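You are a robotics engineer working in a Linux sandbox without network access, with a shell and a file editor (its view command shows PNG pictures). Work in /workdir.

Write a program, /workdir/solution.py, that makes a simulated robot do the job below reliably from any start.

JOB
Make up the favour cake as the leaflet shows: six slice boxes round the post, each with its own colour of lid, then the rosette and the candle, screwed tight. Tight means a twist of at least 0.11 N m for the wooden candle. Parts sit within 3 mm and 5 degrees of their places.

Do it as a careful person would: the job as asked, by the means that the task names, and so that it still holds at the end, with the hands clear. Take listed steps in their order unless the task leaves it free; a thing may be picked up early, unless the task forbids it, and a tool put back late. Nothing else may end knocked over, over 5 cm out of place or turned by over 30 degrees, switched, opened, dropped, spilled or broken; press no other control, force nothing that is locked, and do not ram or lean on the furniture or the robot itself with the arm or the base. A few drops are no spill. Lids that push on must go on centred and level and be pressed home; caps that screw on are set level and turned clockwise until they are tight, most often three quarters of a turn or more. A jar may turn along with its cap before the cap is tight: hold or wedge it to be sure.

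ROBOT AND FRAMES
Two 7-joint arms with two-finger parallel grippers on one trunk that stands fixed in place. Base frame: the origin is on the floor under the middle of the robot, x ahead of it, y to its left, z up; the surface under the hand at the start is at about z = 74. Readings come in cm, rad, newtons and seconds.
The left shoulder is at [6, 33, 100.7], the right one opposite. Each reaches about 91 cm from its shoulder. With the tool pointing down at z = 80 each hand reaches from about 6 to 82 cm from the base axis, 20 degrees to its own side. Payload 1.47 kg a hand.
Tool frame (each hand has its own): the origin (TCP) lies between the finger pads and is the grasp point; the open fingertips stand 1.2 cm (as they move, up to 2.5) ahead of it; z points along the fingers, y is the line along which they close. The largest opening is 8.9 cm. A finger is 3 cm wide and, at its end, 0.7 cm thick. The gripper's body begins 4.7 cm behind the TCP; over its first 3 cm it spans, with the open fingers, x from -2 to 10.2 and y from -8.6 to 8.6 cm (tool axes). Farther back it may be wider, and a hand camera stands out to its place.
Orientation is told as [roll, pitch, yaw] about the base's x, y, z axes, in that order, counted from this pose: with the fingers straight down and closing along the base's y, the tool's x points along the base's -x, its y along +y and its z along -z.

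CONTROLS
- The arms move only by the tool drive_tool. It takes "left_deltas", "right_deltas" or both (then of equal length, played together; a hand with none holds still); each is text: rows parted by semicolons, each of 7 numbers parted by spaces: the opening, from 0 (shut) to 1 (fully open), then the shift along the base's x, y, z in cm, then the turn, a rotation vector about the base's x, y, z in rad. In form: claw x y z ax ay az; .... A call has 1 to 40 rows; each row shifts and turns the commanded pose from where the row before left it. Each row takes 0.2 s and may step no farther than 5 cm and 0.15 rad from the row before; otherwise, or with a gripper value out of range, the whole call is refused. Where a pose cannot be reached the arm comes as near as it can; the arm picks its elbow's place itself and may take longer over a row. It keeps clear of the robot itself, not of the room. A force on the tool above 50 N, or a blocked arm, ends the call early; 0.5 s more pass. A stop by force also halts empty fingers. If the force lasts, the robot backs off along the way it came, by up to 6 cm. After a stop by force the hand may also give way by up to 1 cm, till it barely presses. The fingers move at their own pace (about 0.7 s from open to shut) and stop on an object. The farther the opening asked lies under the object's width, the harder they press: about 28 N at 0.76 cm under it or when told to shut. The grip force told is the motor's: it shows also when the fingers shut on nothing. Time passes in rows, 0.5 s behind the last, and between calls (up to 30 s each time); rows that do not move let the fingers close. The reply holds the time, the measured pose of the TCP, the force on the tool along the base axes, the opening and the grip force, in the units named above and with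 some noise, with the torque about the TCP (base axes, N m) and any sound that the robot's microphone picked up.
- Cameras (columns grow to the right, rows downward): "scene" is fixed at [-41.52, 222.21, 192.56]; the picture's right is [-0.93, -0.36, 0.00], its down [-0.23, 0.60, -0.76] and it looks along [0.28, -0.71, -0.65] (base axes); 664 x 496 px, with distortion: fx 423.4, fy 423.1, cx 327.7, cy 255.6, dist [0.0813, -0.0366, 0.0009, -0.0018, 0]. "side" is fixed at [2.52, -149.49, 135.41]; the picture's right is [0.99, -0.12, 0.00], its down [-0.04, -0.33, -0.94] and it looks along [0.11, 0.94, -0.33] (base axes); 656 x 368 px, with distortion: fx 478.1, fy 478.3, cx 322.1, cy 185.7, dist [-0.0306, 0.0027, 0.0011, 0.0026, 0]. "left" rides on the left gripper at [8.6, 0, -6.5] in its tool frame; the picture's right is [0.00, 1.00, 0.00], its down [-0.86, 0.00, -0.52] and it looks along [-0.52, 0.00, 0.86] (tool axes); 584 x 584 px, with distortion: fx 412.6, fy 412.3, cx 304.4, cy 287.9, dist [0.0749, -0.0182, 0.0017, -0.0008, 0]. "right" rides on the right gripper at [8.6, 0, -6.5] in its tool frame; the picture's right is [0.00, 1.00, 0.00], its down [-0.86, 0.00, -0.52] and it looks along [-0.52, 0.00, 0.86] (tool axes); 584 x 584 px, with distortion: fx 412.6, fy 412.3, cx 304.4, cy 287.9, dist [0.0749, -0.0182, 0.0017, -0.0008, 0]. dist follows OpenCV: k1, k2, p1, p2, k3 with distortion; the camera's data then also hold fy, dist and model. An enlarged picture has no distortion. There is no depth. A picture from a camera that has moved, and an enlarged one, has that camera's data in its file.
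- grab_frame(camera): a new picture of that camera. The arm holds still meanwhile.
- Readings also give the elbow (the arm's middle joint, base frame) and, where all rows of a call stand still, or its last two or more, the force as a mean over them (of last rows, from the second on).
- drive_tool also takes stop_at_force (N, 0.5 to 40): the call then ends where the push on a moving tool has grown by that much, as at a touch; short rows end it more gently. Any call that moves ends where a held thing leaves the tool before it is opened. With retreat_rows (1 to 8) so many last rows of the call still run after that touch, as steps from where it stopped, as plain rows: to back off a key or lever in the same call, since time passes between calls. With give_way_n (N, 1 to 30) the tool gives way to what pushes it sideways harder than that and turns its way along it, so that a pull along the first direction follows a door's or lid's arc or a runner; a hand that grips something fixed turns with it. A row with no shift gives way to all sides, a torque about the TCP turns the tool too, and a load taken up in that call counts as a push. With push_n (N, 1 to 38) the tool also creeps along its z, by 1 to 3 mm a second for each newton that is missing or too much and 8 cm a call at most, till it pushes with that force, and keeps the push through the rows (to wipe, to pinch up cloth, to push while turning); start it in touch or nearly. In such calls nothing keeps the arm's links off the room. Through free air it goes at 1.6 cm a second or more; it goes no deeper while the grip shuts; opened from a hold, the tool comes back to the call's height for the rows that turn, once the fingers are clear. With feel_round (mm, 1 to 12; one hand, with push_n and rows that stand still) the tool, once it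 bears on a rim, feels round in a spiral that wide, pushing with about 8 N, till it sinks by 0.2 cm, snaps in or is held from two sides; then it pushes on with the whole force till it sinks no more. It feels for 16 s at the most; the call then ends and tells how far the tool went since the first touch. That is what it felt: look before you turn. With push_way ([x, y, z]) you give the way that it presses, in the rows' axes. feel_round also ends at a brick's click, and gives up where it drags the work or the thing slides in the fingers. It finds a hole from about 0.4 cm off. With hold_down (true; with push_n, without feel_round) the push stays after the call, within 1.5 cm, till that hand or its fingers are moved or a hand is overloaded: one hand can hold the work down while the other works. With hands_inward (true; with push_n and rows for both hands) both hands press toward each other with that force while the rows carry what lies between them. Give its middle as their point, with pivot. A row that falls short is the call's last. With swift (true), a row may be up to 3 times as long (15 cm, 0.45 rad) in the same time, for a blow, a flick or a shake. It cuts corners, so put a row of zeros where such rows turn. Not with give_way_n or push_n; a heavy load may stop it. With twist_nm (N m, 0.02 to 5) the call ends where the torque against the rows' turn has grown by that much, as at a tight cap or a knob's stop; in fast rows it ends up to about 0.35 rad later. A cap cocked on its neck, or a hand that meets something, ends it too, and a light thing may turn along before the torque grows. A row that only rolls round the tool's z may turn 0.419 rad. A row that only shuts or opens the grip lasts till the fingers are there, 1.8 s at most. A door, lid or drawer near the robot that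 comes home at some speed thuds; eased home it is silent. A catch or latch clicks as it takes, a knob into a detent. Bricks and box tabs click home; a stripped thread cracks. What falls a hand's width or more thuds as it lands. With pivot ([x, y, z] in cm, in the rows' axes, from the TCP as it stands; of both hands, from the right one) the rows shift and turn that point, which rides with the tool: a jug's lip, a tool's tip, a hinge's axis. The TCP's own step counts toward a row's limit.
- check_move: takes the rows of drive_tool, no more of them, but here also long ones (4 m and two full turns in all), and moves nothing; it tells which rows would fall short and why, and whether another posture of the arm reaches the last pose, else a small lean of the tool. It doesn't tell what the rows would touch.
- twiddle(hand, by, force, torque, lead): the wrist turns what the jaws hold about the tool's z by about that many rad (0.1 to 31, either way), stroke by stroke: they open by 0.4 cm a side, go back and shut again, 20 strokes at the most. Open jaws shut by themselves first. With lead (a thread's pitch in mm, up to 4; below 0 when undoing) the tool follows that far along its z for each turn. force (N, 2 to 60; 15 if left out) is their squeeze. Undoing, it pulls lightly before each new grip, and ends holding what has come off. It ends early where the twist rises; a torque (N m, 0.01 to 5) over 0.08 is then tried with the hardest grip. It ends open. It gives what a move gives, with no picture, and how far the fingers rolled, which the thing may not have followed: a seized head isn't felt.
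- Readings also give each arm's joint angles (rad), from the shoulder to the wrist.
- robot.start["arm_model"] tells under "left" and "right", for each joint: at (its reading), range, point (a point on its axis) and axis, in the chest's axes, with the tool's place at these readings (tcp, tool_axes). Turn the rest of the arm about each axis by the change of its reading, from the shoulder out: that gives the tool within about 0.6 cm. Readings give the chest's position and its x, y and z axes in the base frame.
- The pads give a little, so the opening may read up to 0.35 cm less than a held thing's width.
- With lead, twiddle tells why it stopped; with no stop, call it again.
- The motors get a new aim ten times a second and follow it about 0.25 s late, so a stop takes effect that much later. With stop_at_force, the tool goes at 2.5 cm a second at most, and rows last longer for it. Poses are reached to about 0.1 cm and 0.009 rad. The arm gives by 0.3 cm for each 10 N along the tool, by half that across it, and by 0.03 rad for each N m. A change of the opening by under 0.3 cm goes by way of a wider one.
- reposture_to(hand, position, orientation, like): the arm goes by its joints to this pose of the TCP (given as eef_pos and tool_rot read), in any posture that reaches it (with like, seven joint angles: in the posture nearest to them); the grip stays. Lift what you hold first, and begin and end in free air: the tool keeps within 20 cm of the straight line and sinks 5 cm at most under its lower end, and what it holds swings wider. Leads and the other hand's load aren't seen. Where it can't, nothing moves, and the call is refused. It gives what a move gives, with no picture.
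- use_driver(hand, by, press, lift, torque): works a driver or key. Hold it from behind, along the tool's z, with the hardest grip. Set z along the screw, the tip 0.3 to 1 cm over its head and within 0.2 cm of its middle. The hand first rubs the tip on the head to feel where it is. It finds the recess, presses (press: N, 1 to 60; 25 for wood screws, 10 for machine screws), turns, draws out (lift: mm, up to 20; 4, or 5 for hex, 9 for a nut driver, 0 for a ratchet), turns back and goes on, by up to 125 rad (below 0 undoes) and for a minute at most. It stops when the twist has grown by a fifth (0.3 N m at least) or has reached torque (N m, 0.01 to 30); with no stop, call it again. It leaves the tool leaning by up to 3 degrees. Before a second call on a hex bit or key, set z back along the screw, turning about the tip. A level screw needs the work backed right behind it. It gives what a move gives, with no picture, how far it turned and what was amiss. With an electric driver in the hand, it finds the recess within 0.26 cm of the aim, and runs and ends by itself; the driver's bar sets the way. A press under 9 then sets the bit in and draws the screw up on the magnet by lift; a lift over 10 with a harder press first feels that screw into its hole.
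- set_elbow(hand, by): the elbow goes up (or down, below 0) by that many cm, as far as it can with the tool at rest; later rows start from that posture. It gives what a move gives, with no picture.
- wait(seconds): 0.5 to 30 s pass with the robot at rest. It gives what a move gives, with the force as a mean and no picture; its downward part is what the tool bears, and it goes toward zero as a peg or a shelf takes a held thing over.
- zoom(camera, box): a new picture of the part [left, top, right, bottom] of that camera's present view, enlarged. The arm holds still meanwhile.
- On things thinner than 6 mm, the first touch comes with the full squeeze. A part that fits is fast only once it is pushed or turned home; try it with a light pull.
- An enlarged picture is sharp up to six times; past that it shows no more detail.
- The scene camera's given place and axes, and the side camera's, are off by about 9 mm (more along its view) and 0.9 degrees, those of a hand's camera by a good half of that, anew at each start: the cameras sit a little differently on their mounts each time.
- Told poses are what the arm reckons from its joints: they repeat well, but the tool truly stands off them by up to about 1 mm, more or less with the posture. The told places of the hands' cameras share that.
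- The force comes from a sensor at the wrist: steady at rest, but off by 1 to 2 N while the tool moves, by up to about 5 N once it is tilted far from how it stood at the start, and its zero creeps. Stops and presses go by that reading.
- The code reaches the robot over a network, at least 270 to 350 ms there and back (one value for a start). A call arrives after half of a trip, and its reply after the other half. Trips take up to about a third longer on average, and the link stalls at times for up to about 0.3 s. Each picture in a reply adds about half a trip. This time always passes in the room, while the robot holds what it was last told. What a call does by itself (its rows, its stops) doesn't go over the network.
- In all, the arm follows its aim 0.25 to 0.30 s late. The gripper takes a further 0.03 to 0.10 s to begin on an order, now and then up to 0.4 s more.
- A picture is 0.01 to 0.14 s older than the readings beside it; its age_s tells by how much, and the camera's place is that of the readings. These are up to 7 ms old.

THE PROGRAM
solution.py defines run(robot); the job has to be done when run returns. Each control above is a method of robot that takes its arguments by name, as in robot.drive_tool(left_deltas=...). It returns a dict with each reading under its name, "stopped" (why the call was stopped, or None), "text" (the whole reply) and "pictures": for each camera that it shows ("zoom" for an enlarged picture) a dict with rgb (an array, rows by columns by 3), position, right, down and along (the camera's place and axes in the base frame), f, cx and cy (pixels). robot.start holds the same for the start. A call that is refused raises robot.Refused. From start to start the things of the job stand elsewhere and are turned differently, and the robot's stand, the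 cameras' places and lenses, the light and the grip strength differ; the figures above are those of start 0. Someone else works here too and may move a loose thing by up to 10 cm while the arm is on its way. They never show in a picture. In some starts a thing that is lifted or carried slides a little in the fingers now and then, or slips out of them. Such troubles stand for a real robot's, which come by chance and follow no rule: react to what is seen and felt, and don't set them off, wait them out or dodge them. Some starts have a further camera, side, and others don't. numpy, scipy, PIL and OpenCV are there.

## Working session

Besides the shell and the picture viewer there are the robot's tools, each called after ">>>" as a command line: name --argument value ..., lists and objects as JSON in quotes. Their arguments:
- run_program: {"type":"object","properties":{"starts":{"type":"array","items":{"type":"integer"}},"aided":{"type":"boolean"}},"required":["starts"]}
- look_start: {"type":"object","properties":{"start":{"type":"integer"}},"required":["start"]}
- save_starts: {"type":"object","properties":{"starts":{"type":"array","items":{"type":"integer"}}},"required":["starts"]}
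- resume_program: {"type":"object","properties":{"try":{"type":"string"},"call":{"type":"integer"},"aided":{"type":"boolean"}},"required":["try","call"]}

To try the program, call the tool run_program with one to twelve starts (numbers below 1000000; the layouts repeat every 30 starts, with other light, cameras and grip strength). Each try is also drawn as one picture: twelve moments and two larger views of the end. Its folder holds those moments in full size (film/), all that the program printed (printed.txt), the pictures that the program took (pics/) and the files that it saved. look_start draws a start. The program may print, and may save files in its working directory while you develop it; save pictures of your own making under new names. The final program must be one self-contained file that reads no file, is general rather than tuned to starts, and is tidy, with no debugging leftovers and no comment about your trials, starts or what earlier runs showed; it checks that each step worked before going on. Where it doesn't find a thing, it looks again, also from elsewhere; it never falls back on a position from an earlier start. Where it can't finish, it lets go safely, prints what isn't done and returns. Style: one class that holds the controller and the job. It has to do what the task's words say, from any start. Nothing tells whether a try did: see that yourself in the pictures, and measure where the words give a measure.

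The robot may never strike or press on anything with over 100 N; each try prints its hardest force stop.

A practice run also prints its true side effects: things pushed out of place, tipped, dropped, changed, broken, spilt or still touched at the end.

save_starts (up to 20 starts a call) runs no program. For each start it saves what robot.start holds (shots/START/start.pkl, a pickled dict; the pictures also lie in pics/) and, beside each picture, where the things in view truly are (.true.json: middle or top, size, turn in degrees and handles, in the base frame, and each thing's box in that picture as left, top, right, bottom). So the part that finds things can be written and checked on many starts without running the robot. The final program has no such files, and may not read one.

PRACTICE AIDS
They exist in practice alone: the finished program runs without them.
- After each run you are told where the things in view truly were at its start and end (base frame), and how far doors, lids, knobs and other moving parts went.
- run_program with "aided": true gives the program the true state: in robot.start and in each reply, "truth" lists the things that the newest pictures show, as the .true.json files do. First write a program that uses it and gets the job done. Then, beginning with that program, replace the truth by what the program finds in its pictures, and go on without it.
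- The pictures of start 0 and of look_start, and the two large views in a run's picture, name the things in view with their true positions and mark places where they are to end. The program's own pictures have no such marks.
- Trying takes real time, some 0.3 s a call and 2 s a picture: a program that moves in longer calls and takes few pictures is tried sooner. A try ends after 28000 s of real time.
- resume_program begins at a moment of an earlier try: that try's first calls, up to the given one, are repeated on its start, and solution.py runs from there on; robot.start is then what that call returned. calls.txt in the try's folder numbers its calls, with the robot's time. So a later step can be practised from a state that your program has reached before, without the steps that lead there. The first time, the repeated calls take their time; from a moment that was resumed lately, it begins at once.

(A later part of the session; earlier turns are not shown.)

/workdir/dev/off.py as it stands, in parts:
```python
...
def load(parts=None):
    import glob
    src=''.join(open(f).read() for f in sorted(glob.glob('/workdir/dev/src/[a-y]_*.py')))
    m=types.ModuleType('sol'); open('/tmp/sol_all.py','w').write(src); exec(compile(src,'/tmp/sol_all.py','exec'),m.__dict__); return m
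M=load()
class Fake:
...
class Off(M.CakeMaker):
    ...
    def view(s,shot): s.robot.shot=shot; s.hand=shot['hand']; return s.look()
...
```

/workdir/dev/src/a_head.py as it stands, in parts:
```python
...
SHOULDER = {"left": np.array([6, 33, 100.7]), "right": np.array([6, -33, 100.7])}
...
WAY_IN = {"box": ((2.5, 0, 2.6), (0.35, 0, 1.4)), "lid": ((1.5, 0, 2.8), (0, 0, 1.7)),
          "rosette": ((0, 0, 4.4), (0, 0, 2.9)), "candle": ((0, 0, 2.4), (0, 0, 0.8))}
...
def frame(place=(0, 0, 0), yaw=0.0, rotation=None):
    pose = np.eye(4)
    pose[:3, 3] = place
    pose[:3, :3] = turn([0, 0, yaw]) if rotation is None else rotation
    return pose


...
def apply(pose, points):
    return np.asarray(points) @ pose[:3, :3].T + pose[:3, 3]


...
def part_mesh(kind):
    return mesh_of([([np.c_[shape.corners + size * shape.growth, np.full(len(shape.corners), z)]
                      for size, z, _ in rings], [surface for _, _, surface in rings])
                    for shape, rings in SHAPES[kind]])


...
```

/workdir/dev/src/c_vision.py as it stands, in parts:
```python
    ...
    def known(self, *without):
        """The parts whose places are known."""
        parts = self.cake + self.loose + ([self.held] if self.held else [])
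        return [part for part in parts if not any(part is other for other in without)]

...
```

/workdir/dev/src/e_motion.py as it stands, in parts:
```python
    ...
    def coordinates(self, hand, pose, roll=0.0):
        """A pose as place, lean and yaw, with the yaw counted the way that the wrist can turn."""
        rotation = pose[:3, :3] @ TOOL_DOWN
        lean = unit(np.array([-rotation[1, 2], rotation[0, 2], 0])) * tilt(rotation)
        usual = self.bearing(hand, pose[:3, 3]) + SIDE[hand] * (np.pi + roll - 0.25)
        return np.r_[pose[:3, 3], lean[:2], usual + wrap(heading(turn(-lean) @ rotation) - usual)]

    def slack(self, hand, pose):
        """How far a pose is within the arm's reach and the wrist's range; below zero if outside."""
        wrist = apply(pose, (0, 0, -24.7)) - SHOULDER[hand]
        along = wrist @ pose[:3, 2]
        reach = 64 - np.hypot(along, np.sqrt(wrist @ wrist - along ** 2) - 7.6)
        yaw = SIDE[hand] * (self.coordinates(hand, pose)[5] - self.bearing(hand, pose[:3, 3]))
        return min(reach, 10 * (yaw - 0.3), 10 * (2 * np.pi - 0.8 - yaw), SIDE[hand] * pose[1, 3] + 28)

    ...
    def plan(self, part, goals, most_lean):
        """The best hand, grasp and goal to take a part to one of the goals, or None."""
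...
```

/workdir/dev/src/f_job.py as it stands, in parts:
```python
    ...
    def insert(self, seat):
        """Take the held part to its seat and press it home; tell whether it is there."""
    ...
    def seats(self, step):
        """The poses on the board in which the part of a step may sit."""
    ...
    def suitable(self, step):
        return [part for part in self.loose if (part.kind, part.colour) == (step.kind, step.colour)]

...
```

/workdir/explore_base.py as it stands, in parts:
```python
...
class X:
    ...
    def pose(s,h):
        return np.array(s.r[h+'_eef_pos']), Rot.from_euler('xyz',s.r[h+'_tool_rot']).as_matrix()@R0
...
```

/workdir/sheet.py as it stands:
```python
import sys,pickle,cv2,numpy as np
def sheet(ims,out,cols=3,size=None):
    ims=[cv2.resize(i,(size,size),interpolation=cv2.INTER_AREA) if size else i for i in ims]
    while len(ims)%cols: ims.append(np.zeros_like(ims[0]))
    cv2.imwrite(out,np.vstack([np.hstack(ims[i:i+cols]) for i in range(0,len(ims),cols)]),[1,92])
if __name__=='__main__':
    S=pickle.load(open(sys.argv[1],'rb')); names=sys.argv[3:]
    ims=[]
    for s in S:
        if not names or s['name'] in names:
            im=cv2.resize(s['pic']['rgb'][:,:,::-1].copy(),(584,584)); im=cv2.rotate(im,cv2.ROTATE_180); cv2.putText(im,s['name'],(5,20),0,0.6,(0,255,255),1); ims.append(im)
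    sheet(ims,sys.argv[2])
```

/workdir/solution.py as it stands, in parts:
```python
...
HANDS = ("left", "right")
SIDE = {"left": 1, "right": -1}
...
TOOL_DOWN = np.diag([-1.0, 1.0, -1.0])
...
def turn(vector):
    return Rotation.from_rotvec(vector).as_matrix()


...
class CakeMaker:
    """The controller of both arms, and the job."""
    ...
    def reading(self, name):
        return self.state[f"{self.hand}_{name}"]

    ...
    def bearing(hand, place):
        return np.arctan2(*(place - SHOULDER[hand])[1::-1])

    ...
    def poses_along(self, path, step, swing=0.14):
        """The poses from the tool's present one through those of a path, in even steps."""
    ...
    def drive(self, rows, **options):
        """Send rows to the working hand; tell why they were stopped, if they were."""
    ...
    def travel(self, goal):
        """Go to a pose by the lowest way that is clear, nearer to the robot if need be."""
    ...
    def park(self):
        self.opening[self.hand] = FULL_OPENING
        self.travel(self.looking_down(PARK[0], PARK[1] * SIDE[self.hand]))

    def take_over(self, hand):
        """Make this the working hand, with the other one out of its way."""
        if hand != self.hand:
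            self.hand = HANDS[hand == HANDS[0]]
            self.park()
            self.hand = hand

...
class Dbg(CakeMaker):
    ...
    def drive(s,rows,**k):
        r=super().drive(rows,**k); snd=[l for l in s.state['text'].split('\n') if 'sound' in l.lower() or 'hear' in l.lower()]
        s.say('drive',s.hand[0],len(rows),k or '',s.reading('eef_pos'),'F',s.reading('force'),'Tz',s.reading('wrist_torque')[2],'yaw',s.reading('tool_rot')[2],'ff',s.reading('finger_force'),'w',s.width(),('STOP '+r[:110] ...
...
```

```bash
cd /workdir && python - <<'EOF'
import pickle,numpy as np
s=pickle.load(open('shots/5/start.pkl','rb'))
import pprint
pprint.pprint(s['arm_model'],width=200,compact=True)
print({k:v for k,v in s.items() if k not in('arm_model','pictures','text','truth')})
EOF
grep -n "c318 \|c146 \|c402 " runs/010_start5/log.txt | cut -c1-250; grep -n "c59 \|c138 \|c137 \|c136 " runs/010_start4/log.txt | cut -c1-250; grep -rl check_move runs/*/solution.py dev/*.py; ls runs/*/ | head -50
```

```text
{'left': {'at': [0.69551, -0.22166, -0.02548, 1.91271, -0.00576, 1.45037, -2.47069],
          'axis': [[0.0, 0.0, -1.0], [0.6408, 0.7677, 0.0], [0.1688, -0.1409, -0.9755], [0.6215, 0.7834, -0.0056], [-0.7773, 0.6175, 0.1201], [0.622, 0.783, 0.0001], [-0.0001, 0.0, 1.0]],
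          'point': [[6.0, 33.0, 0.0], [6.0, 33.0, 0.0], [1.06, 37.13, 28.58], [5.07, 33.95, 29.74], [32.45, 12.26, 33.32], [32.45, 12.26, 33.32], [38.4, 7.53, 23.62]],
          'range': [[-3.05433, 3.05433], [-2.02458, 2.05949], [-3.05433, 3.05433], [-0.05236, 3.15905], [-3.05433, 3.05433], [-1.65806, 3.10669], [-3.05433, 3.05433]],
          'slides': [False, False, False, False, False, False, False],
          'tcp': [38.4, 7.53, 8.64],
          'tool_axes': [[-1.0, 0.0003, -0.0001], [0.0003, 1.0, 0.0], [0.0001, 0.0, -1.0]]},
 'right': {'at': [1.31964, -0.72187, -0.71017, 2.07136, -0.44401, 1.64864, -2.43229],
           'axis': [[0.0, 0.0, 1.0], [-0.9686, 0.2485, 0.0], [-0.1642, -0.6401, 0.7505], [-0.613, 0.6623, 0.4308], [0.7568, 0.6488, 0.0794], [-0.651, 0.7591, 0.0028], [-0.0005, 0.0033, -1.0]],
           'point': [[6.0, -33.0, 0.0], [6.0, -33.0, 0.0], [1.19, -51.76, 21.99], [5.25, -49.71, 24.62], [32.93, -30.4, 34.31], [32.93, -30.4, 34.31], [38.69, -25.42, 24.62]],
           'range': [[-3.05433, 3.05433], [-2.02458, 2.05949], [-3.05433, 3.05433], [-0.05236, 3.15905], [-3.05433, 3.05433], [-1.65806, 3.10669], [-3.05433, 3.05433]],
           'slides': [False, False, False, False, False, False, False],
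           'tcp': [38.68, -25.37, 9.64],
           'tool_axes': [[-1.0, 0.0005, 0.0005], [0.0005, 1.0, 0.0033], [-0.0005, 0.0033, -1.0]]}}
{'stopped': None, 'time_s': 0.0, 'left_eef_pos': [38.4, 7.54, 109.35], 'left_tool_rot': [0.0, 0.0, 0.0], 'left_force': [0.0, 0.0, 0.0], 'left_wrist_torque': [0.0, 0.0, 0.0], 'left_grip_width': 8.88, 'left_finger_force': 0.1, 'left_joint angles': [0.696, -0.222, -0.026, 1.913, -0.005, 1.45, -2.471], 'left_elbow': [5.1, 34.0, 130.4], 'right_eef_pos': [38.69, -25.36, 110.34], 'right_tool_rot': [0.003, 0.0, 0.0], 'right_force': [0.0, 0.0, 0.0], 'right_wrist_torque': [0.0, 0.0, 0.0], 'right_grip_width': 8.88, 'right_finger_force': 0.2, 'right_joint angles': [1.319, -0.723, -0.71, 2.072, -0.443, 1.649, -2.433], 'right_elbow': [5.29, -49.71, 125.3], 'chest position': [0.0, -0.01, 100.71], 'chest axes': [[1.0, 0.0004, 0.0], [-0.0004, 1.0, 0.0], [0.0, 0.0, 1.0]]}
337: 316.6 c146 drive l 22  [53.36, -12.6, 89.18] F [-0.3, 0.1, -0.1] Tz -0.01 yaw 2.041 ff 27.0 w 0.56  
338: 316.6 c146 MISS [1.12 1.59 7.15] 0.027
339: 316.6 c146 INSERT -> False missing [] cpu 0.2
746: 621.4 c318 drive l 20  [63.65, -3.73, 88.95] F [0.9, -0.4, -0.2] Tz -0.02 yaw 3.068 ff 27.9 w 1.68  
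747: 621.4 c318 MISS [ 2.36 13.39  3.44] 0.533
748: 621.4 c318 INSERT -> False missing ['lid'] cpu 0.2
892: 780.1 c402 drive l 16  [61.32, -7.61, 89.02] F [1.0, -0.5, -0.1] Tz -0.03 yaw 2.557 ff 28.2 w 1.68  
893: 780.1 c402 MISS [0.26 9.74 3.49] 0.007
894: 780.1 c402 INSERT -> False missing ['lid'] cpu 0.2
107: 145.1 c59  drive r 17  [72.06, 2.01, 83.32] F [0.8, -0.1, -0.7] Tz 0.02 yaw -2.725 ff 25.9 w 0.58  
108: 145.1 c59  MISS [-2.14 -4.36  1.13] 0.365
109: 145.1 c59  INSERT -> False missing [] cpu 0.0
273: 287.7 c136 drive r 2  [67.99, -2.86, 81.89] F [-0.2, 0.0, -0.5] Tz 0.0 yaw -3.091 ff 26.1 w 0.58  
274: 287.7 c137 look #41 line_up right
279: 289.6 c138 drive r 7 {'stop_at_force': 4.0} [68.01, -2.73, 81.79] F [0.0, -0.1, -0.7] Tz -0.01 yaw -3.091 ff 25.6 w 0.58  
280: 289.6 c138 MISS [ 0.13 -2.26  1.13] 0.012
281: 289.6 c138 INSERT -> False missing [] cpu 0.3
runs/006_start0/solution.py
dev/aided1.py
runs/003_start0/:
calls.txt
film
film.png
pics
printed.txt
solution.py

runs/004_start0/:
calls.txt
film
film.png
pics
printed.txt
shots.pkl
solution.py

runs/005_start0/:
calls.txt
film
film.png
pics
printed.txt
shots.pkl
solution.py

runs/006_start0/:
calls.txt
film
film.png
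pics
printed.txt
shots.pkl
solution.py

runs/007_start12/:
calls.txt
film
film.png
pics
printed.txt
shots.pkl
solution.py

runs/007_start3/:
calls.txt
film
film.png
pics
printed.txt
```

```bash
cd /workdir && cat dev/off.py; grep -n "check_move" -B8 -A12 dev/aided1.py | head -80; grep -n -i "short\|posture" runs/006_start0/printed.txt | head; sed -n '395,404p' runs/010_start5/calls.txt | cut -c1-300
```

```text
import sys,pickle,time,numpy as np,cv2,types
sys.path.insert(0,'/workdir')
from sheet import sheet
def load(parts=None):
    import glob
    src=''.join(open(f).read() for f in sorted(glob.glob('/workdir/dev/src/[a-y]_*.py')))
    m=types.ModuleType('sol'); open('/tmp/sol_all.py','w').write(src); exec(compile(src,'/tmp/sol_all.py','exec'),m.__dict__); return m
M=load()
class Fake:
    start={}
    def grab_frame(s,camera): return {'pictures':{camera:s.shot['pic']}}
class Off(M.CakeMaker):
    def tool(s,hand=None): return s.robot.shot['tool']
    def width(s): return s.robot.shot['width']
    def view(s,shot): s.robot.shot=shot; s.hand=shot['hand']; return s.look()
def truth_parts(t):
    P=[]
    for x in t[:15]:
        n=x['name'].split(); k=n[-1]
        P.append(M.new_part(k,M.frame([*x['centre'][:2],x['foot_top_z'][0]],np.radians(x['yaw'])),n[0] if k in('box','lid') else None)); P[-1].tilt=x['tilt']
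    return P
def draw(j,v,groups,others=(),im=None,col=(0,255,0),z=1):
    if im is None: im=cv2.resize(np.clip(v.rgb[:,:,::-1],0,255).astype(np.uint8),None,fx=z,fy=z,interpolation=cv2.INTER_CUBIC)
    for g in groups:
        e=j.edges(v,g,list(others),1500)
        for p in e.pixels: 
            q=((p+.5)*z-.5).round().astype(int); im[q[1],q[0]]=col
    return im
147-        return h,G
148-    def run(s):
149-        s.active=None; s.truth()
150-        for h in HANDS: s.park(h)
151-        for h in HANDS:
152-            s.use(h)
153-            for x,y in((42,42),(74,42),(74,12),(42,12)):
154-                s.move(h,s.view_pose(h,[x,y*SIDE[h],112])); s.truth(h,'survey')
155:        board=s.parts[0]; print(s.robot.check_move(right_deltas='1 80 0 0 0 0 0; 1 -70 0 0 0 0 0')['text'])
156-        slot=lambda k,z:board.pose@frame(yaw=k*np.pi/3)@frame([4.75,0,z])
157-        for k in range(6):
158-            p=s.parts[1+2*k]; h,G=s.transfer(p,lambda:slot(k,.8))
159-            T=slot(k,.8)@G.pose; s.move(h,raised(T,6),step=2);s.move(h,raised(T,1.5),step=1,stop_at_force=4); s.truth(h,'low_box'); s.move(h,raised(T,-.3),step=.3,stop_at_force=4)
160-            s.grip(h,2.2); s.move(h,raised(T,8),step=2); s.truth(h,'placed_box'); s.show(p,board)
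161-        for k in range(6):
162-            p=s.parts[2+2*k]; h,G=s.transfer(p,lambda:slot(k,4.2))
163-            T=slot(k,4.2)@G.pose; s.move(h,raised(T,1.7),step=1); s.truth(h,'low_lid'); s.move(h,raised(T,-.3),step=.2,stop_at_force=3)
164-            s.move(h,raised(T,-.6),step=.2,stop_at_force=10); s.truth(); s.show(p)
165-            s.grip(h,3.6); s.move(h,raised(T,6),step=2); s.truth(h,'placed_lid'); s.show(p,board)
166-        p=s.parts[13]; goal=lambda:board.pose@frame([0,0,5.7],heading(p.pose)-heading(board.pose)); h,G=s.transfer(p,goal,.01)
167-        T=goal()@G.pose; s.move(h,raised(T,2.9),step=1); s.truth(h,'low_rosette'); s.move(h,raised(T,-.3),step=.2,stop_at_force=3); s.grip(h,4.2); s.move(h,raised(T,6),step=2); s.truth(h,'placed_rosette'); s.show(p,board)
12:right hand would fall short: row 1, 2 (row 1: the arm is stretched; short by 33.7 cm and 0.0 rad; another posture of the arm reaches the last pose)
395 767.0 s drive_tool
396 767.4 s grab_frame
397 769.5 s drive_tool
398 772.7 s drive_tool
399 774.4 s drive_tool
400 776.2 s drive_tool
401 776.6 s grab_frame
402 780.1 s drive_tool
403 781.6 s drive_tool
404 782.9 s drive_tool
```

```bash
cd /workdir && cat >> dev/off.py <<'EOF'
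import zlib
def restore(run,i):
    L=pickle.load(open('/workdir/runs/%s/log.pkl'%run,'rb')); n,name,d=L['snaps'][i]
    j=Off(Fake()); vars(j).update(pickle.loads(zlib.decompress(d)))
    for p in j.known(): p.mesh=M.part_mesh(p.kind)
    return j,L
def shot_view(j,L,i):
    e=dict(L['log'][i]); e['pic']=dict(e['pic']); e['pic']['rgb']=cv2.imdecode(e['pic']['rgb'],cv2.IMREAD_COLOR)
    j.camera_error[e['hand']]=e['cam']; j.colour_gain[e['hand']]=e['gain']
    mk=lambda P:[M.Record(**p,mesh=M.part_mesh(p['kind'])) for p in P]
    j.cake,j.loose=mk(e['cake']),mk(e['loose']); j.held=(mk(e['held'])+[None])[0]
    return j.view(e),e
EOF
cat > /tmp/t1.py <<'EOF'
import sys; sys.path.insert(0,'/workdir/dev')
from off import *
np.set_printoptions(precision=2,suppress=True)
j,L=restore('010_start5',15)
step=next(s for s in j.steps if s.part is None); seats=j.seats(step); goals=[j.cake[0].pose@s for s in seats]
for p in j.suitable(step):
    pl=j.plan(p,goals,.36); g=goals[0]@pl.grasp; print(pl.hand,g[:3,3],g[:3,2],j.slack(pl.hand,g),j.coordinates(pl.hand,g))
    g=goals[0]@M.frame(M.WAY_IN['lid'][0])@pl.grasp; print(g[:3,3],j.slack(pl.hand,g), M.apply(g,(0,0,-24.7))-M.SHOULDER[pl.hand])
    g[:3,3]=[61.32,-7.61,89.02]; print(j.slack(pl.hand,g))
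EOF
python /tmp/t1.py
```

```text
left [ 61.2  -15.9   82.68] [ 0.14 -0.1  -0.98] 1.7942143809415612 [ 61.2  -15.9   82.68  -0.1   -0.14   2.54]
[ 61.09 -17.39  85.48] 0.5847401917281587 [ 51.54 -47.99   9.11]
6.027995173020209
```

```bash
cd /workdir && sed -n '/ c145 PICK/,/ c171 /p' runs/010_start5/log.txt | cut -c1-250; sed -n '/ c401 PICK/,/ c408 /p' runs/010_start5/log.txt | cut -c1-250
```

```text
 311.1 c145 PICK brown box left lean 10 cost 4.7 -> True cpu 0.6
 316.6 c146 drive l 22  [53.36, -12.6, 89.18] F [-0.3, 0.1, -0.1] Tz -0.01 yaw 2.041 ff 27.0 w 0.56  
 316.6 c146 MISS [1.12 1.59 7.15] 0.027
 316.6 c146 INSERT -> False missing [] cpu 0.2
 317.9 c147 drive l 4  [53.48, -12.46, 90.2] F [0.1, 0.2, -0.5] Tz -0.01 yaw 2.049 ff 27.3 w 0.56  
 319.1 c148 drive l 3  [53.49, -12.46, 90.72] F [0.1, 0.2, -0.5] Tz -0.01 yaw 2.049 ff 26.9 w 0.56  
 320.2 c149 drive l 3  [53.49, -12.33, 91.18] F [0.2, 0.2, -0.4] Tz -0.01 yaw 2.049 ff 27.3 w 0.56  
 320.2 c149 MISS [ 0.13  0.27 -1.  ] 0.008
 321.4 c150 drive l 8  [53.24, -12.56, 90.9] F [0.0, 0.3, -0.3] Tz -0.01 yaw 2.049 ff 26.8 w 0.56  
 321.4 c150 MISS [11.98  9.67  9.27] 0.005
 322.5 c151 drive l 8  [52.67, -12.9, 90.46] F [0.1, 0.2, -0.4] Tz -0.02 yaw 2.06 ff 26.4 w 0.56  
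 322.5 c151 MISS [14.41  9.33  8.83] 0.014
 323.7 c152 drive l 7  [52.55, -13.04, 90.31] F [0.0, 0.1, -0.4] Tz -0.01 yaw 2.06 ff 27.1 w 0.56  
 323.7 c152 MISS [8.28 9.21 8.68] 0.010
 325.0 c153 drive l 7  [52.54, -13.07, 90.26] F [0.3, 0.1, -0.4] Tz -0.02 yaw 2.06 ff 26.7 w 0.56  
 325.0 c153 MISS [ 8.27 12.18  8.63] 0.010
 326.1 c154 drive l 7  [52.53, -13.07, 90.25] F [0.1, 0.2, -0.5] Tz -0.01 yaw 2.06 ff 27.1 w 0.56  
 326.1 c154 MISS [ 5.26 12.18  8.62] 0.010
 327.3 c155 drive l 9  [51.61, -13.57, 89.77] F [-0.2, 0.0, -0.6] Tz -0.01 yaw 2.066 ff 26.6 w 0.56  
 327.3 c155 MISS [16.34  8.68  8.14] 0.018
 328.4 c156 drive l 8  [51.64, -13.55, 89.65] F [0.1, 0.1, -0.2] Tz -0.02 yaw 2.066 ff 26.9 w 0.56  
 328.4 c156 MISS [ 4.45 12.39  8.02] 0.800
 329.5 c157 drive l 9  [50.19, -14.17, 89.04] F [-0.1, 0.2, -0.5] Tz -0.01 yaw 2.066 ff 27.0 w 0.56  
 329.5 c157 MISS [17.91  8.1   7.41] 0.015
 330.8 c158 drive l 7  [50.13, -14.2, 89.04] F [-0.1, -0.3, 0.1] Tz 0.0 yaw 2.066 ff 26.6 w 0.56  
 330.8 c158 MISS [ 8.85 11.07  7.41] 0.016
 332.2 c159 drive l 8  [44.66, -15.67, 86.71] F [-0.5, 0.4, -0.5] Tz -0.01 yaw 2.068 ff 27.0 w 0.56  
 332.2 c159 MISS [12.38  3.6   5.08] 0.010
 333.4 c160 drive l 5  [44.32, -15.81, 86.51] F [0.2, 0.0, -0.3] Tz -0.01 yaw 2.079 ff 26.6 w 0.56  
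 333.4 c160 MISS [9.04 3.47 4.88] 0.015
 334.6 c161 drive l 7  [42.91, -15.99, 85.94] F [0.0, 0.2, -0.6] Tz -0.01 yaw 2.079 ff 26.9 w 0.56  
 334.6 c161 MISS [13.61  3.32  4.31] 0.008
 335.8 c162 drive l 7  [42.68, -16.1, 85.94] F [0.3, 0.2, -0.3] Tz -0.02 yaw 2.087 ff 27.0 w 0.56  
 335.8 c162 MISS [13.38  6.21  4.31] 0.018
 337.5 c163 drive l 6  [34.32, -16.2, 83.26] F [0.4, 0.2, 0.2] Tz -0.02 yaw 2.088 ff 26.9 w 0.56  
 337.5 c163 MISS [5.01 0.13 1.63] 0.011
 338.7 c164 drive l 5  [34.4, -16.2, 83.23] F [-0.1, 0.1, -0.2] Tz -0.01 yaw 2.088 ff 26.9 w 0.56  
 338.7 c164 MISS [-3.91  9.13  1.6 ] 0.010
 339.8 c165 drive l 5  [34.47, -16.31, 83.19] F [0.0, 0.2, 0.0] Tz -0.01 yaw 2.096 ff 26.9 w 0.56  
 339.8 c165 MISS [5.16 9.02 1.56] 0.013
 340.9 c166 drive l 5  [34.46, -16.31, 83.19] F [0.0, 0.1, -0.1] Tz -0.01 yaw 2.096 ff 26.3 w 0.56  
 340.9 c166 MISS [-0.86  9.04  1.56] 0.010
 342.0 c167 drive l 5  [34.46, -16.31, 83.19] F [-0.1, 0.0, -0.2] Tz -0.01 yaw 2.096 ff 26.8 w 0.56  
 342.0 c167 MISS [2.14 9.04 1.56] 0.010
 343.8 c168 drive l 4  [29.34, -13.27, 81.75] F [0.0, 0.1, -0.3] Tz -0.01 yaw 2.096 ff 26.8 w 0.56  
 345.1 c169 drive l 2  [29.37, -13.41, 81.59] F [0.1, 0.0, -0.2] Tz -0.02 yaw 2.096 ff 27.1 w 0.56  
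 348.5 c170 drive l 15 {'stop_at_force': 3.0} [29.35, -13.43, 78.65] F [0.0, -0.2, 0.5] Tz -0.02 yaw 2.098 ff 26.5 w 0.56 STOP stopped in row 12 (left hand): the force on the tool changed by as much as was asked; the commanded pose now l 
 348.5 c170 MISS [ 0.03 -0.08  1.02] 0.005
 350.0 c171 drive l 2  [29.35, -13.43, 78.65] F [-0.1, 0.1, 0.3] Tz -0.01 yaw 2.098 ff 0.1 w 2.21  
 776.2 c401 PICK pink lid left lean 10 cost 4.0 -> True cpu 0.6
 780.1 c402 drive l 16  [61.32, -7.61, 89.02] F [1.0, -0.5, -0.1] Tz -0.03 yaw 2.557 ff 28.2 w 1.68  
 780.1 c402 MISS [0.26 9.74 3.49] 0.007
 780.1 c402 INSERT -> False missing ['lid'] cpu 0.2
 781.6 c403 drive l 4  [61.46, -7.27, 91.14] F [1.2, 0.0, -0.2] Tz -0.05 yaw 2.566 ff 27.5 w 1.68  
 782.9 c404 drive l 2  [61.47, -7.31, 91.35] F [1.3, -0.3, -0.2] Tz -0.04 yaw 2.566 ff 28.1 w 1.68  
 784.0 c405 drive l 2  [61.46, -7.29, 91.64] F [1.1, -0.4, -0.1] Tz -0.04 yaw 2.566 ff 27.8 w 1.68  
 784.0 c405 MISS [ 0.14  0.32 -0.38] 0.011
 786.6 c406 drive l 8  [61.83, 10.99, 81.53] F [0.9, -0.2, -0.1] Tz -0.03 yaw 2.566 ff 28.0 w 1.68  
 790.1 c407 drive l 15 {'stop_at_force': 3.0} [61.99, 10.97, 78.47] F [1.2, -0.5, 0.6] Tz -0.03 yaw 2.566 ff 27.8 w 1.68 STOP stopped in row 13 (left hand): the force on the tool changed by as much as was asked; the commanded pose now l 
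 790.1 c407 MISS [ 0.08 -0.08  0.94] 0.006
 791.6 c408 drive l 2  [61.99, 10.97, 78.47] F [1.1, -0.2, 0.3] Tz -0.04 yaw 2.564 ff 0.0 w 3.56  
```

```bash
cd /workdir && cat dev/src/[a-y]_*.py > solution.py && cat >> solution.py <<'EOF'

import pickle
def rows_of(j,path,step=4.5):
    poses=j.poses_along(path,step)
    turns=Rotation.from_matrix(poses[1:,:3,:3]@poses[:-1,:3,:3].transpose(0,2,1)).as_rotvec()
    return np.c_[np.diff(poses[:,:3,3],axis=0),turns],poses
def pose_from(p,lean,yaw): return frame(p,rotation=turn([*lean,0])@turn([0,0,yaw])@TOOL_DOWN)
def run(robot):
    j=CakeMaker(robot); out=[]; rng=np.random.default_rng(1)
    for h in HANDS[::-1]+HANDS[:1]: j.take_over(h)
    j.hand='left'; j.park()
    def rep(): print(j.reading('eef_pos'),j.reading('joint angles'),j.reading('elbow'),[l for l in j.state['text'].split('\n') if not l.startswith(('left_','right_','chest','time'))])
    for p,l,y in(((62,11,90),(-.1,-.14),2.54),((61.09,-17.39,90),(-.1,-.14),2.54),((61.09,-17.39,90),(-.1,-.14),2.54),((52,-14.2,90),(-.1,-.14),2.04),((35,-22,90),(-.1,-.14),2.04),((35,-28,90),(0,0),2.04)):
        rows,_=rows_of(j,[pose_from(p,l,y)],3)
        r=robot.check_move(left_deltas='; '.join('1 '+' '.join('%.5f'%v for v in row) for row in rows[:40])); print('CHECK',{k:v for k,v in r.items()})
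        j.drive(list(rows)); rep()
    for h in HANDS:
        j.take_over(h); S=SIDE[h]
        for base in ((50,25,92),(60,5,92)):
            j.travel(pose_from((base[0],S*base[1],base[2]),(0,0),np.pi)); rep(); n=0
            while n<200:
                p=np.array([rng.uniform(28,90),S*rng.uniform(-30,60),rng.uniform(78,92)]); b=j.bearing(h,p)
                a=rng.choice([0,0,10,20,30,40,48])*np.pi/180; d=b+rng.normal()*(1.5 if a<.4 else .5)
                T=pose_from(p,a*np.array([np.sin(d),-np.cos(d)]),rng.uniform(-np.pi,np.pi)); sl=j.slack(h,T)
                if sl<-2 or (sl>4 and S*p[1]>0 and rng.random()<.7): continue
                rows,poses=rows_of(j,[T])
                if len(rows)>40: continue
                r=robot.check_move(**{h+'_deltas':'; '.join('1 '+' '.join('%.5f'%v for v in row) for row in rows)}); n+=1
                out.append(dict(h=h,base=base,T=T,poses=poses,sl=sl,text=r['text'],q=j.reading('joint angles')))
    pickle.dump(out,open('reach.pkl','wb'))
EOF
```

```text
(no output)
```

>>> run_program --starts '[5]'

```text
start 5: the program ran to its end; ended at 379 s after 823 calls; force stops 0; side effects: none; picture: runs/011_start5/film.png
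truly, at the start (base frame, cm): cake board middle [61.4, -9.9, 78.0], turned -94.0 degrees; pink slice box middle [67.2, -29.2, 76.2], turned -154.0 degrees; pink slice lid middle [67.4, 23.9, 75.6], turned -2.0 degrees; cream slice box middle [48.3, -57.6, 76.2], turned 5.0 degrees; cream slice lid middle [59.0, 7.4, 75.6], turned -132.0 degrees; brown slice box middle [78.6, 24.4, 76.2], turned -114.0 degrees; brown slice lid middle [75.6, 39.0, 75.6], turned -76.0 degrees; pink slice box middle [36.6, -19.6, 76.2], turned -47.0 degrees; pink slice lid middle [64.1, -46.5, 75.6], turned -162.0 degrees; cream slice box middle [78.3, -46.1, 76.2], turned 28.0 degrees; cream slice lid middle [40.7, -37.0, 75.6], turned -128.0 degrees; brown slice box middle [50.0, 35.7, 76.2], turned 5.0 degrees; brown slice lid middle [43.9, -5.8, 75.6], turned 20.0 degrees; gold rosette middle [45.2, 9.1, 74.7], turned -66.0 degrees; wooden candle middle [68.3, -57.2, 77.3], turned -6.0 degrees
truly, at the end (base frame, cm): cake board middle [61.4, -9.9, 78.0], turned -94.0 degrees; pink slice box middle [67.2, -29.2, 76.2], turned -154.0 degrees; pink slice lid middle [67.4, 23.9, 75.6], turned -2.0 degrees; cream slice box middle [48.3, -57.6, 76.2], turned 5.0 degrees; cream slice lid middle [59.0, 7.4, 75.6], turned -132.0 degrees; brown slice box middle [78.6, 24.4, 76.2], turned -114.0 degrees; brown slice lid middle [75.6, 39.0, 75.6], turned -76.0 degrees; pink slice box middle [36.6, -19.6, 76.2], turned -47.0 degrees; pink slice lid middle [64.1, -46.5, 75.6], turned -162.0 degrees; cream slice box middle [78.3, -46.1, 76.2], turned 28.0 degrees; cream slice lid middle [40.7, -37.0, 75.6], turned -128.0 degrees; brown slice box middle [50.0, 35.7, 76.2], turned 5.0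 degrees; brown slice lid middle [43.9, -5.8, 75.6], turned 20.0 degrees; gold rosette middle [45.2, 9.1, 74.7], turned -66.0 degrees; wooden candle middle [68.3, -57.2, 77.3], turned -6.0 degrees; leaflet middle [85.7, -11.6, 87.3], turned -87.0 degrees
CHECK {'stopped': None, 'text': 'every row is in reach', 'every row is in reach': '', 'pictures': {}}
[62.02, 10.93, 90.09] [0.056, 0.407, 0.349, 1.777, -0.122, 0.815, -0.162] [22.01, 30.3, 125.72] ["left joints allow a turn about the tool's z of: [3.316, -3.491]"]
CHECK {'stopped': None, 'text': 'every row is in reach', 'every row is in reach': '', 'pictures': {}}
[61.08, -17.36, 89.9] [0.648, 1.063, 0.283, 0.675, -0.286, 1.262, 0.23] [27.5, 14.89, 110.5] ["left joints allow a turn about the tool's z of: [3.316, -2.967]"]
CHECK {'stopped': None, 'text': 'every row is in reach', 'every row is in reach': '', 'pictures': {}}
[61.1, -17.34, 90.05] [0.639, 1.049, 0.288, 0.7, -0.283, 1.246, 0.23] [27.53, 15.22, 110.9] ["left joints allow a turn about the tool's z of: [3.316, -2.967]"]
CHECK {'stopped': None, 'text': 'every row is in reach', 'every row is in reach': '', 'pictures': {}}
[51.94, -14.14, 90.02] [0.471, 0.616, 0.445, 1.485, -0.363, 0.939, -0.086] [23.51, 21.51, 121.91] ["left joints allow a turn about the tool's z of: [3.316, -3.665]"]
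CHECK {'stopped': None, 'text': 'every row is in reach', 'every row is in reach': '', 'pictures': {}}
[34.98, -22.08, 90.02] [0.71, 0.515, 0.487, 1.642, -0.394, 0.922, 0.25] [18.4, 19.09, 123.91] ["left joints allow a turn about the tool's z of: [3.665, -3.491]"]
CHECK {'stopped': None, 'text': 'every row is in reach', 'every row is in reach': '', 'pictures': {}}
[35.06, -27.96, 89.99] [0.876, 0.862, 0.466, 1.033, -0.365, 1.321, 0.182] [20.4, 12.1, 116.2] ["left joints allow a turn about the tool's z of: [3.316, -3.142]"]
[49.98, 24.99, 91.96] [0.07, -0.023, 0.108, 2.211, 0.007, 0.949, 0.175] [10.51, 32.12, 130.09] ["left joints allow a turn about the tool's z of: [3.142, -2.793]"]
[59.97, 4.91, 92.0] [0.314, 0.518, 0.215, 1.484, -0.113, 1.154, 0.548] [23.7, 26.1, 123.59] ["left joints allow a turn about the tool's z of: [4.014, -2.618]"]
[50.04, -25.0, 91.93] [0.374, -0.019, -0.194, 2.204, -0.005, 0.955, 0.178] [10.7, -32.3, 130.08] ["right joints allow a turn about the tool's z of: [2.793, -3.142]"]
[60.04, -5.02, 92.08] [0.562, 0.51, -0.108, 1.487, 0.059, 1.147, 0.45] [22.3, -23.4, 123.69] ["right joints allow a turn about the tool's z of: [2.793, -3.84]"]
```

```bash
cd /workdir && ls runs/011_start5 && python - <<'EOF'
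import pickle,re,collections,numpy as np
D=pickle.load(open('runs/011_start5/reach.pkl','rb'))
c=collections.Counter(re.sub(r'[-\d.]+(, [-\d.]+)*','N',d['text']) for d in D)
for k,v in c.most_common(): print(v,k)
print()
for lo,hi in((-2,-1),(-1,0),(0,.4),(.4,.8),(.8,1.5),(1.5,3),(3,6),(6,99)):
    S=[d for d in D if lo<=d['sl']<hi]; print(lo,hi,len(S),sum('every row' in d['text'] for d in S))
for d in D:
    if d['sl']>.8 and 'every row' not in d['text']: print(d['h'],d['base'],d['T'][:3,3].round(0),d['T'][:3,2].round(2),'%.1f'%d['sl'],len(d['poses'])-1,d['text'][:230])
EOF
```

```text
calls.txt
film
film.png
pics
printed.txt
reach.pkl
solution.py
774 every row is in reach
9 left hand would fall short: row N (row N: the arm is stretched; short by N cm and N rad; no clear posture reaches the last pose from here; it does with the tool turned by [N] rad about the base axes)
6 right hand would fall short: row N (row N: the arm is stretched; short by N cm and N rad; no clear posture reaches the last pose from here; it does with the tool turned by [N] rad about the base axes)
4 left hand would fall short: row N (row N: the arm would meet the robot's body; short by N cm and N rad; no clear posture reaches the last pose from here; it does with the tool turned by [N] rad about the base axes)
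2 right hand would fall short: row N (row N: the arm is stretched; short by N cm and N rad; no clear posture reaches the last pose from here)
1 left hand would fall short: row N (row N: the arm is stretched; short by N cm and N rad; no clear posture reaches the last pose from here)
1 left hand would fall short: row N (row N: joint N at its end (N is at the shoulder); short by N cm and N rad; another posture of the arm reaches the last pose)
1 left hand would fall short: row N (row N: joint N at its end (N is at the shoulder); short by N cm and N rad; no clear posture reaches the last pose from here; it does with the tool turned by [N] rad about the base axes)
1 right hand would fall short: row N (row N: the arm would meet the robot's body; short by N cm and N rad; no clear posture reaches the last pose from here; it does with the tool turned by [N] rad about the base axes)
1 right hand would fall short: row N (row N: the arm would meet the robot's body; short by N cm and N rad; another posture of the arm reaches the last pose)

-2 -1 72 54
-1 0 62 61
0 0.4 39 39
0.4 0.8 27 27
0.8 1.5 57 56
1.5 3 110 108
3 6 125 124
6 99 308 305
left (50, 25, 92) [28. 29. 80.] [ 0.64  0.04 -0.77] 25.4 9 left hand would fall short: row 7, 8, 9 (row 7: the arm would meet the robot's body; short by 1.3 cm and 0.035 rad; no clear posture reaches the last pose from here; it does with the tool turned by [0.192, 0.087, 0.157] rad about 
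left (60, 5, 92) [33. 38. 79.] [ 0.7   0.26 -0.67] 3.0 23 left hand would fall short: row 23 (row 23: the arm would meet the robot's body; short by 1.0 cm and 0.052 rad; no clear posture reaches the last pose from here; it does with the tool turned by [-0.192, 0.035, -0.175] rad about th
left (60, 5, 92) [29. 42. 83.] [ 0.7   0.25 -0.67] 1.5 25 left hand would fall short: row 20, 21, 22, 23, 24, 25 (row 20: the arm would meet the robot's body; short by 1.2 cm and 0.07 rad; no clear posture reaches the last pose from here; it does with the tool turned by [-0.07, 0.244, 0.
left (60, 5, 92) [31. 19. 83.] [ 0.69 -0.27 -0.67] 25.5 12 left hand would fall short: row 12 (row 12: the arm would meet the robot's body; short by 0.4 cm and 0.017 rad; no clear posture reaches the last pose from here; it does with the tool turned by [0.122, -0.14, 0.192] rad about the 
left (60, 5, 92) [30. 33. 83.] [ 0.62  0.16 -0.77] 3.7 19 left hand would fall short: row 17, 18, 19 (row 17: joint 4 at its end (1 is at the shoulder); short by 1.9 cm and 0.105 rad; no clear posture reaches the last pose from here; it does with the tool turned by [-0.087, 0.244, -0.017
right (50, 25, 92) [ 29. -20.  86.] [ 0.67  0.32 -0.67] 1.1 30 right hand would fall short: row 25, 26, 27, 28, 29, 30 (row 25: the arm would meet the robot's body; short by 0.7 cm and 0.105 rad; no clear posture reaches the last pose from here; it does with the tool turned by [-0.175, 0.175,
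right (60, 5, 92) [ 29. -25.  84.] [ 0.46  0.2  -0.87] 24.1 9 right hand would fall short: row 9 (row 9: the arm would meet the robot's body; short by 4.1 cm and 0.07 rad; another posture of the arm reaches the last pose)
```

```bash
cd /workdir && cat > solution.py <<'EOF'
def run(robot):
    print(robot.start['text'])
EOF
```

```text
(no output)
```

>>> resume_program --try "010_start5" --call 146 --aided true

```text
start 5: the program ran to its end; ended at 317 s after 0 calls; force stops 0; side effects: cake box2 is still touched; picture: runs/012_start5/film.png
truly, at the start (base frame, cm): cake board middle [61.4, -9.9, 78.0], turned -94.0 degrees; pink slice box middle [67.2, -29.2, 76.2], turned -154.0 degrees; pink slice lid middle [67.4, 23.9, 75.6], turned -2.0 degrees; cream slice box middle [48.3, -57.6, 76.2], turned 5.0 degrees; cream slice lid middle [59.0, 7.4, 75.6], turned -132.0 degrees; brown slice box middle [78.6, 24.4, 76.2], turned -114.0 degrees; brown slice lid middle [75.6, 39.0, 75.6], turned -76.0 degrees; pink slice box middle [36.6, -19.6, 76.2], turned -47.0 degrees; pink slice lid middle [64.1, -46.5, 75.6], turned -162.0 degrees; cream slice box middle [78.3, -46.1, 76.2], turned 28.0 degrees; cream slice lid middle [40.7, -37.0, 75.6], turned -128.0 degrees; brown slice box middle [50.0, 35.7, 76.2], turned 5.0 degrees; brown slice lid middle [43.9, -5.8, 75.6], turned 20.0 degrees; gold rosette middle [45.2, 9.1, 74.7], turned -66.0 degrees; wooden candle middle [68.3, -57.2, 77.3], turned -6.0 degrees
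truly, at the end (base frame, cm): cake board middle [61.4, -9.9, 78.0], turned -94.0 degrees; pink slice box middle [61.1, -14.7, 77.0], turned -94.0 degrees; pink slice lid middle [67.4, 23.9, 75.6], turned -2.0 degrees; cream slice box middle [65.4, -12.6, 77.0], turned -34.0 degrees; cream slice lid middle [59.0, 7.4, 75.6], turned -132.0 degrees; brown slice box middle [56.3, -11.2, 86.7], turned -153.0 degrees; brown slice lid middle [75.6, 39.0, 75.6], turned -76.0 degrees; pink slice box middle [61.8, -5.2, 77.0], turned 86.0 degrees; pink slice lid middle [64.1, -46.5, 75.6], turned -162.0 degrees; cream slice box middle [57.5, -7.3, 77.0], turned 146.0 degrees; cream slice lid middle [40.7, -37.0, 75.6], turned -128.0 degrees; brown slice box middle [65.7, -7.9, 77.0], turned 26.0 degrees; brown slice lid middle [43.9, -5.8, 75.6], turned 20.0 degrees; gold rosette middle [45.2, 9.1, 74.7], turned -66.0 degrees; wooden candle middle [68.3, -57.2, 77.3], turned -6.0 degrees; leaflet middle [85.7, -11.6, 87.3], turned -87.0 degrees
time_s: 316.6
left_eef_pos: [53.37, -12.61, 89.16]
left_tool_rot: [-0.001, 0.178, 2.04]
left_force: [-0.3, 0.1, -0.1]
left_wrist_torque: [-0.01, -0.05, -0.01]
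left_grip_width: 0.56
left_finger_force: 27.2
left_joint angles: [3.06, -1.278, -1.592, 1.417, -1.321, 1.422, 0.236]
left_elbow: [34.39, 30.1, 109.01]
left hand out of reach, approached as far as the arm can: row 18 (row 18: joint 1 at its end (1 is at the shoulder); short by 2.0 cm and 0.035 rad)
right_eef_pos: [30.06, -45.99, 101.92]
right_tool_rot: [-0.001, 0.536, -3.14]
right_force: [-0.4, 0.2, -0.3]
right_wrist_torque: [-0.03, -0.08, 0.01]
right_grip_width: 8.88
right_finger_force: 0.0
right_joint angles: [2.112, 1.169, -2.971, 2.829, 0.632, 1.199, -1.091]
right_elbow: [-6.11, -11.16, 116.91]
left joints allow a turn about the tool's z of: [3.316, -2.793]
chest position: [0.0, -0.01, 100.71]
chest axes: [[1.0, 0.0, 0.0], [0.0, 1.0, 0.0], [0.0, 0.0, 1.0]]
```

>>> resume_program --try "010_start4" --call 59 --aided true

```text
start 4: the program ran to its end; ended at 145 s after 0 calls; force stops 0; side effects: cake box4 is still touched; picture: runs/013_start4/film.png
truly, at the start (base frame, cm): cake board middle [67.6, 7.7, 78.0], turned -87.0 degrees; pink slice box middle [75.6, -28.3, 76.2], turned -174.0 degrees; pink slice lid middle [70.8, 26.6, 75.6], turned -12.0 degrees; cream slice box middle [62.6, -39.8, 76.2], turned -22.0 degrees; cream slice lid middle [50.1, 36.0, 75.6], turned 109.0 degrees; brown slice box middle [82.1, 39.8, 76.2], turned -45.0 degrees; brown slice lid middle [65.3, 40.5, 75.6], turned 90.0 degrees; pink slice box middle [44.1, -26.1, 76.2], turned -15.0 degrees; pink slice lid middle [86.1, -34.0, 75.6], turned 12.0 degrees; cream slice box middle [67.4, -11.2, 76.2], turned 56.0 degrees; cream slice lid middle [48.3, -11.3, 75.6], turned -6.0 degrees; brown slice box middle [61.4, 52.8, 76.2], turned 57.0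 degrees; brown slice lid middle [49.4, 21.0, 75.6], turned 67.0 degrees; gold rosette middle [83.3, 8.2, 74.7], turned 89.0 degrees; wooden candle middle [81.1, -16.2, 77.3], turned -12.0 degrees; number ten box middle [60.5, -73.5, 76.5], turned -82.0 degrees
truly, at the end (base frame, cm): cake board middle [67.6, 7.7, 78.0], turned -87.0 degrees; pink slice box middle [75.6, -28.3, 76.2], turned -174.0 degrees; pink slice lid middle [70.8, 26.6, 75.6], turned -12.0 degrees; cream slice box middle [62.6, -39.8, 76.2], turned -22.0 degrees; cream slice lid middle [50.1, 36.0, 75.6], turned 109.0 degrees; brown slice box middle [82.1, 39.8, 76.2], turned -45.0 degrees; brown slice lid middle [65.3, 40.5, 75.6], turned 90.0 degrees; pink slice box middle [44.1, -26.1, 76.2], turned -15.0 degrees; cream slice box middle [72.3, 0.0, 80.8], turned -6.0 degrees; cream slice lid middle [48.3, -11.3, 75.6], turned -6.0 degrees; brown slice box middle [61.4, 52.8, 76.2], turned 57.0 degrees; brown slice lid middle [49.4, 21.0, 75.6], turned 67.0 degrees; gold rosette middle [83.3, 8.2, 74.7], turned 89.0 degrees; leaflet middle [97.9, 8.5, 87.3], turned -90.0 degrees; red ribbon reel middle [101.0, -27.5, 75.4], turned 90.0 degrees
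time_s: 145.1
left_eef_pos: [30.01, 46.0, 102.04]
left_tool_rot: [0.002, 0.544, -3.141]
left_force: [2.1, 1.4, -0.2]
left_wrist_torque: [-0.15, 0.24, -0.1]
left_grip_width: 8.89
left_finger_force: 0.1
left_joint angles: [0.543, -1.765, -0.682, 2.786, -0.915, 1.508, 0.264]
left_elbow: [-17.6, 51.1, 99.1]
right_eef_pos: [72.05, 2.0, 83.3]
right_tool_rot: [0.012, 0.283, -2.725]
right_force: [0.8, -0.1, -0.7]
right_wrist_torque: [0.02, 0.11, 0.02]
right_grip_width: 0.58
right_finger_force: 25.9
right_joint angles: [3.058, -1.478, -1.585, 1.038, -1.641, 1.37, 0.553]
right_elbow: [35.5, -30.21, 103.31]
right hand out of reach, approached as far as the arm can: row 12 (row 12: joint 1 at its end (1 is at the shoulder); short by 0.7 cm and 0.052 rad)
right joints allow a turn about the tool's z of: [2.443, -3.491]
chest position: [0.0, -0.01, 100.7]
chest axes: [[1.0, -0.0001, 0.0], [0.0001, 1.0, 0.0], [0.0, 0.0, 1.0]]
```

>>> resume_program --try "010_start7" --call 77 --aided true

```text
start 7: the program ran to its end; ended at 171 s after 0 calls; force stops 0; side effects: cake box4 is still touched; picture: runs/014_start7/film.png
truly, at the start (base frame, cm): cake board middle [66.5, -6.6, 78.0], turned 180.0 degrees; pink slice box middle [81.0, -28.2, 76.2], turned 12.0 degrees; pink slice lid middle [46.5, -0.1, 75.6], turned -96.0 degrees; cream slice box middle [54.3, -47.7, 76.2], turned 46.0 degrees; cream slice lid middle [39.4, 20.0, 75.6], turned 70.0 degrees; brown slice box middle [69.1, 11.5, 76.2], turned 159.0 degrees; brown slice lid middle [83.0, 32.7, 75.6], turned -23.0 degrees; pink slice box middle [47.5, -14.9, 76.2], turned -33.0 degrees; pink slice lid middle [54.3, -35.2, 75.6], turned -2.0 degrees; cream slice box middle [69.9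, -23.9, 76.2], turned -7.0 degrees; cream slice lid middle [67.5, -37.9, 75.6], turned 149.0 degrees; brown slice box middle [54.8, 45.5, 76.2], turned 148.0 degrees; brown slice lid middle [53.3, 12.3, 75.6], turned 149.0 degrees; gold rosette middle [71.2, 29.6, 74.7], turned -69.0 degrees; wooden candle middle [74.6, -52.0, 77.3], turned -105.0 degrees
truly, at the end (base frame, cm): cake board middle [66.5, -6.6, 78.0], turned 180.0 degrees; pink slice box middle [81.0, -28.2, 76.2], turned 12.0 degrees; pink slice lid middle [46.5, -0.1, 75.6], turned -96.0 degrees; cream slice box middle [54.3, -47.7, 76.2], turned 46.0 degrees; cream slice lid middle [39.4, 20.0, 75.6], turned 70.0 degrees; brown slice box middle [69.1, 11.5, 76.2], turned 159.0 degrees; brown slice lid middle [83.0, 32.7, 75.6], turned -23.0 degrees; pink slice box middle [47.5, -14.9, 76.2], turned -33.0 degrees; pink slice lid middle [54.3, -35.2, 75.6], turned -2.0 degrees; cream slice box middle [72.7, -8.1, 83.7], turned 0.0 degrees; cream slice lid middle [67.5, -37.9, 75.6], turned 149.0 degrees; brown slice box middle [54.8, 45.5, 76.2], turned 148.0 degrees; brown slice lid middle [53.3, 12.3, 75.6], turned 149.0 degrees; gold rosette middle [71.2, 29.6, 74.7], turned -69.0 degrees; wooden candle middle [74.6, -52.0, 77.3], turned -105.0 degrees; leaflet middle [90.7, 1.4, 87.3], turned -91.0 degrees
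time_s: 170.5
left_eef_pos: [30.0, 45.94, 101.99]
left_tool_rot: [-0.004, 0.539, -3.137]
left_force: [0.1, -0.3, 0.4]
left_wrist_torque: [0.02, 0.04, 0.01]
left_grip_width: 8.88
left_finger_force: 0.0
left_joint angles: [0.143, -1.468, -0.609, 2.838, -0.604, 1.178, -0.026]
left_elbow: [-22.0, 40.1, 108.01]
right_eef_pos: [72.37, -10.23, 85.96]
right_tool_rot: [0.002, 0.0, 2.615]
right_force: [0.0, -0.1, -0.6]
right_wrist_torque: [-0.01, -0.01, 0.0]
right_grip_width: 0.55
right_finger_force: 26.2
right_joint angles: [3.058, -1.393, -1.599, 0.754, -1.428, 1.682, 1.204]
right_elbow: [35.2, -30.19, 105.8]
right hand out of reach, approached as far as the arm can: row 9 (row 9: joint 1 at its end (1 is at the shoulder); short by 1.7 cm and 0.0 rad)
right joints allow a turn about the tool's z of: [1.745, -4.189]
chest position: [-0.01, -0.01, 100.71]
chest axes: [[1.0, 0.0001, 0.0], [-0.0001, 1.0, 0.0001], [0.0, -0.0001, 1.0]]
```

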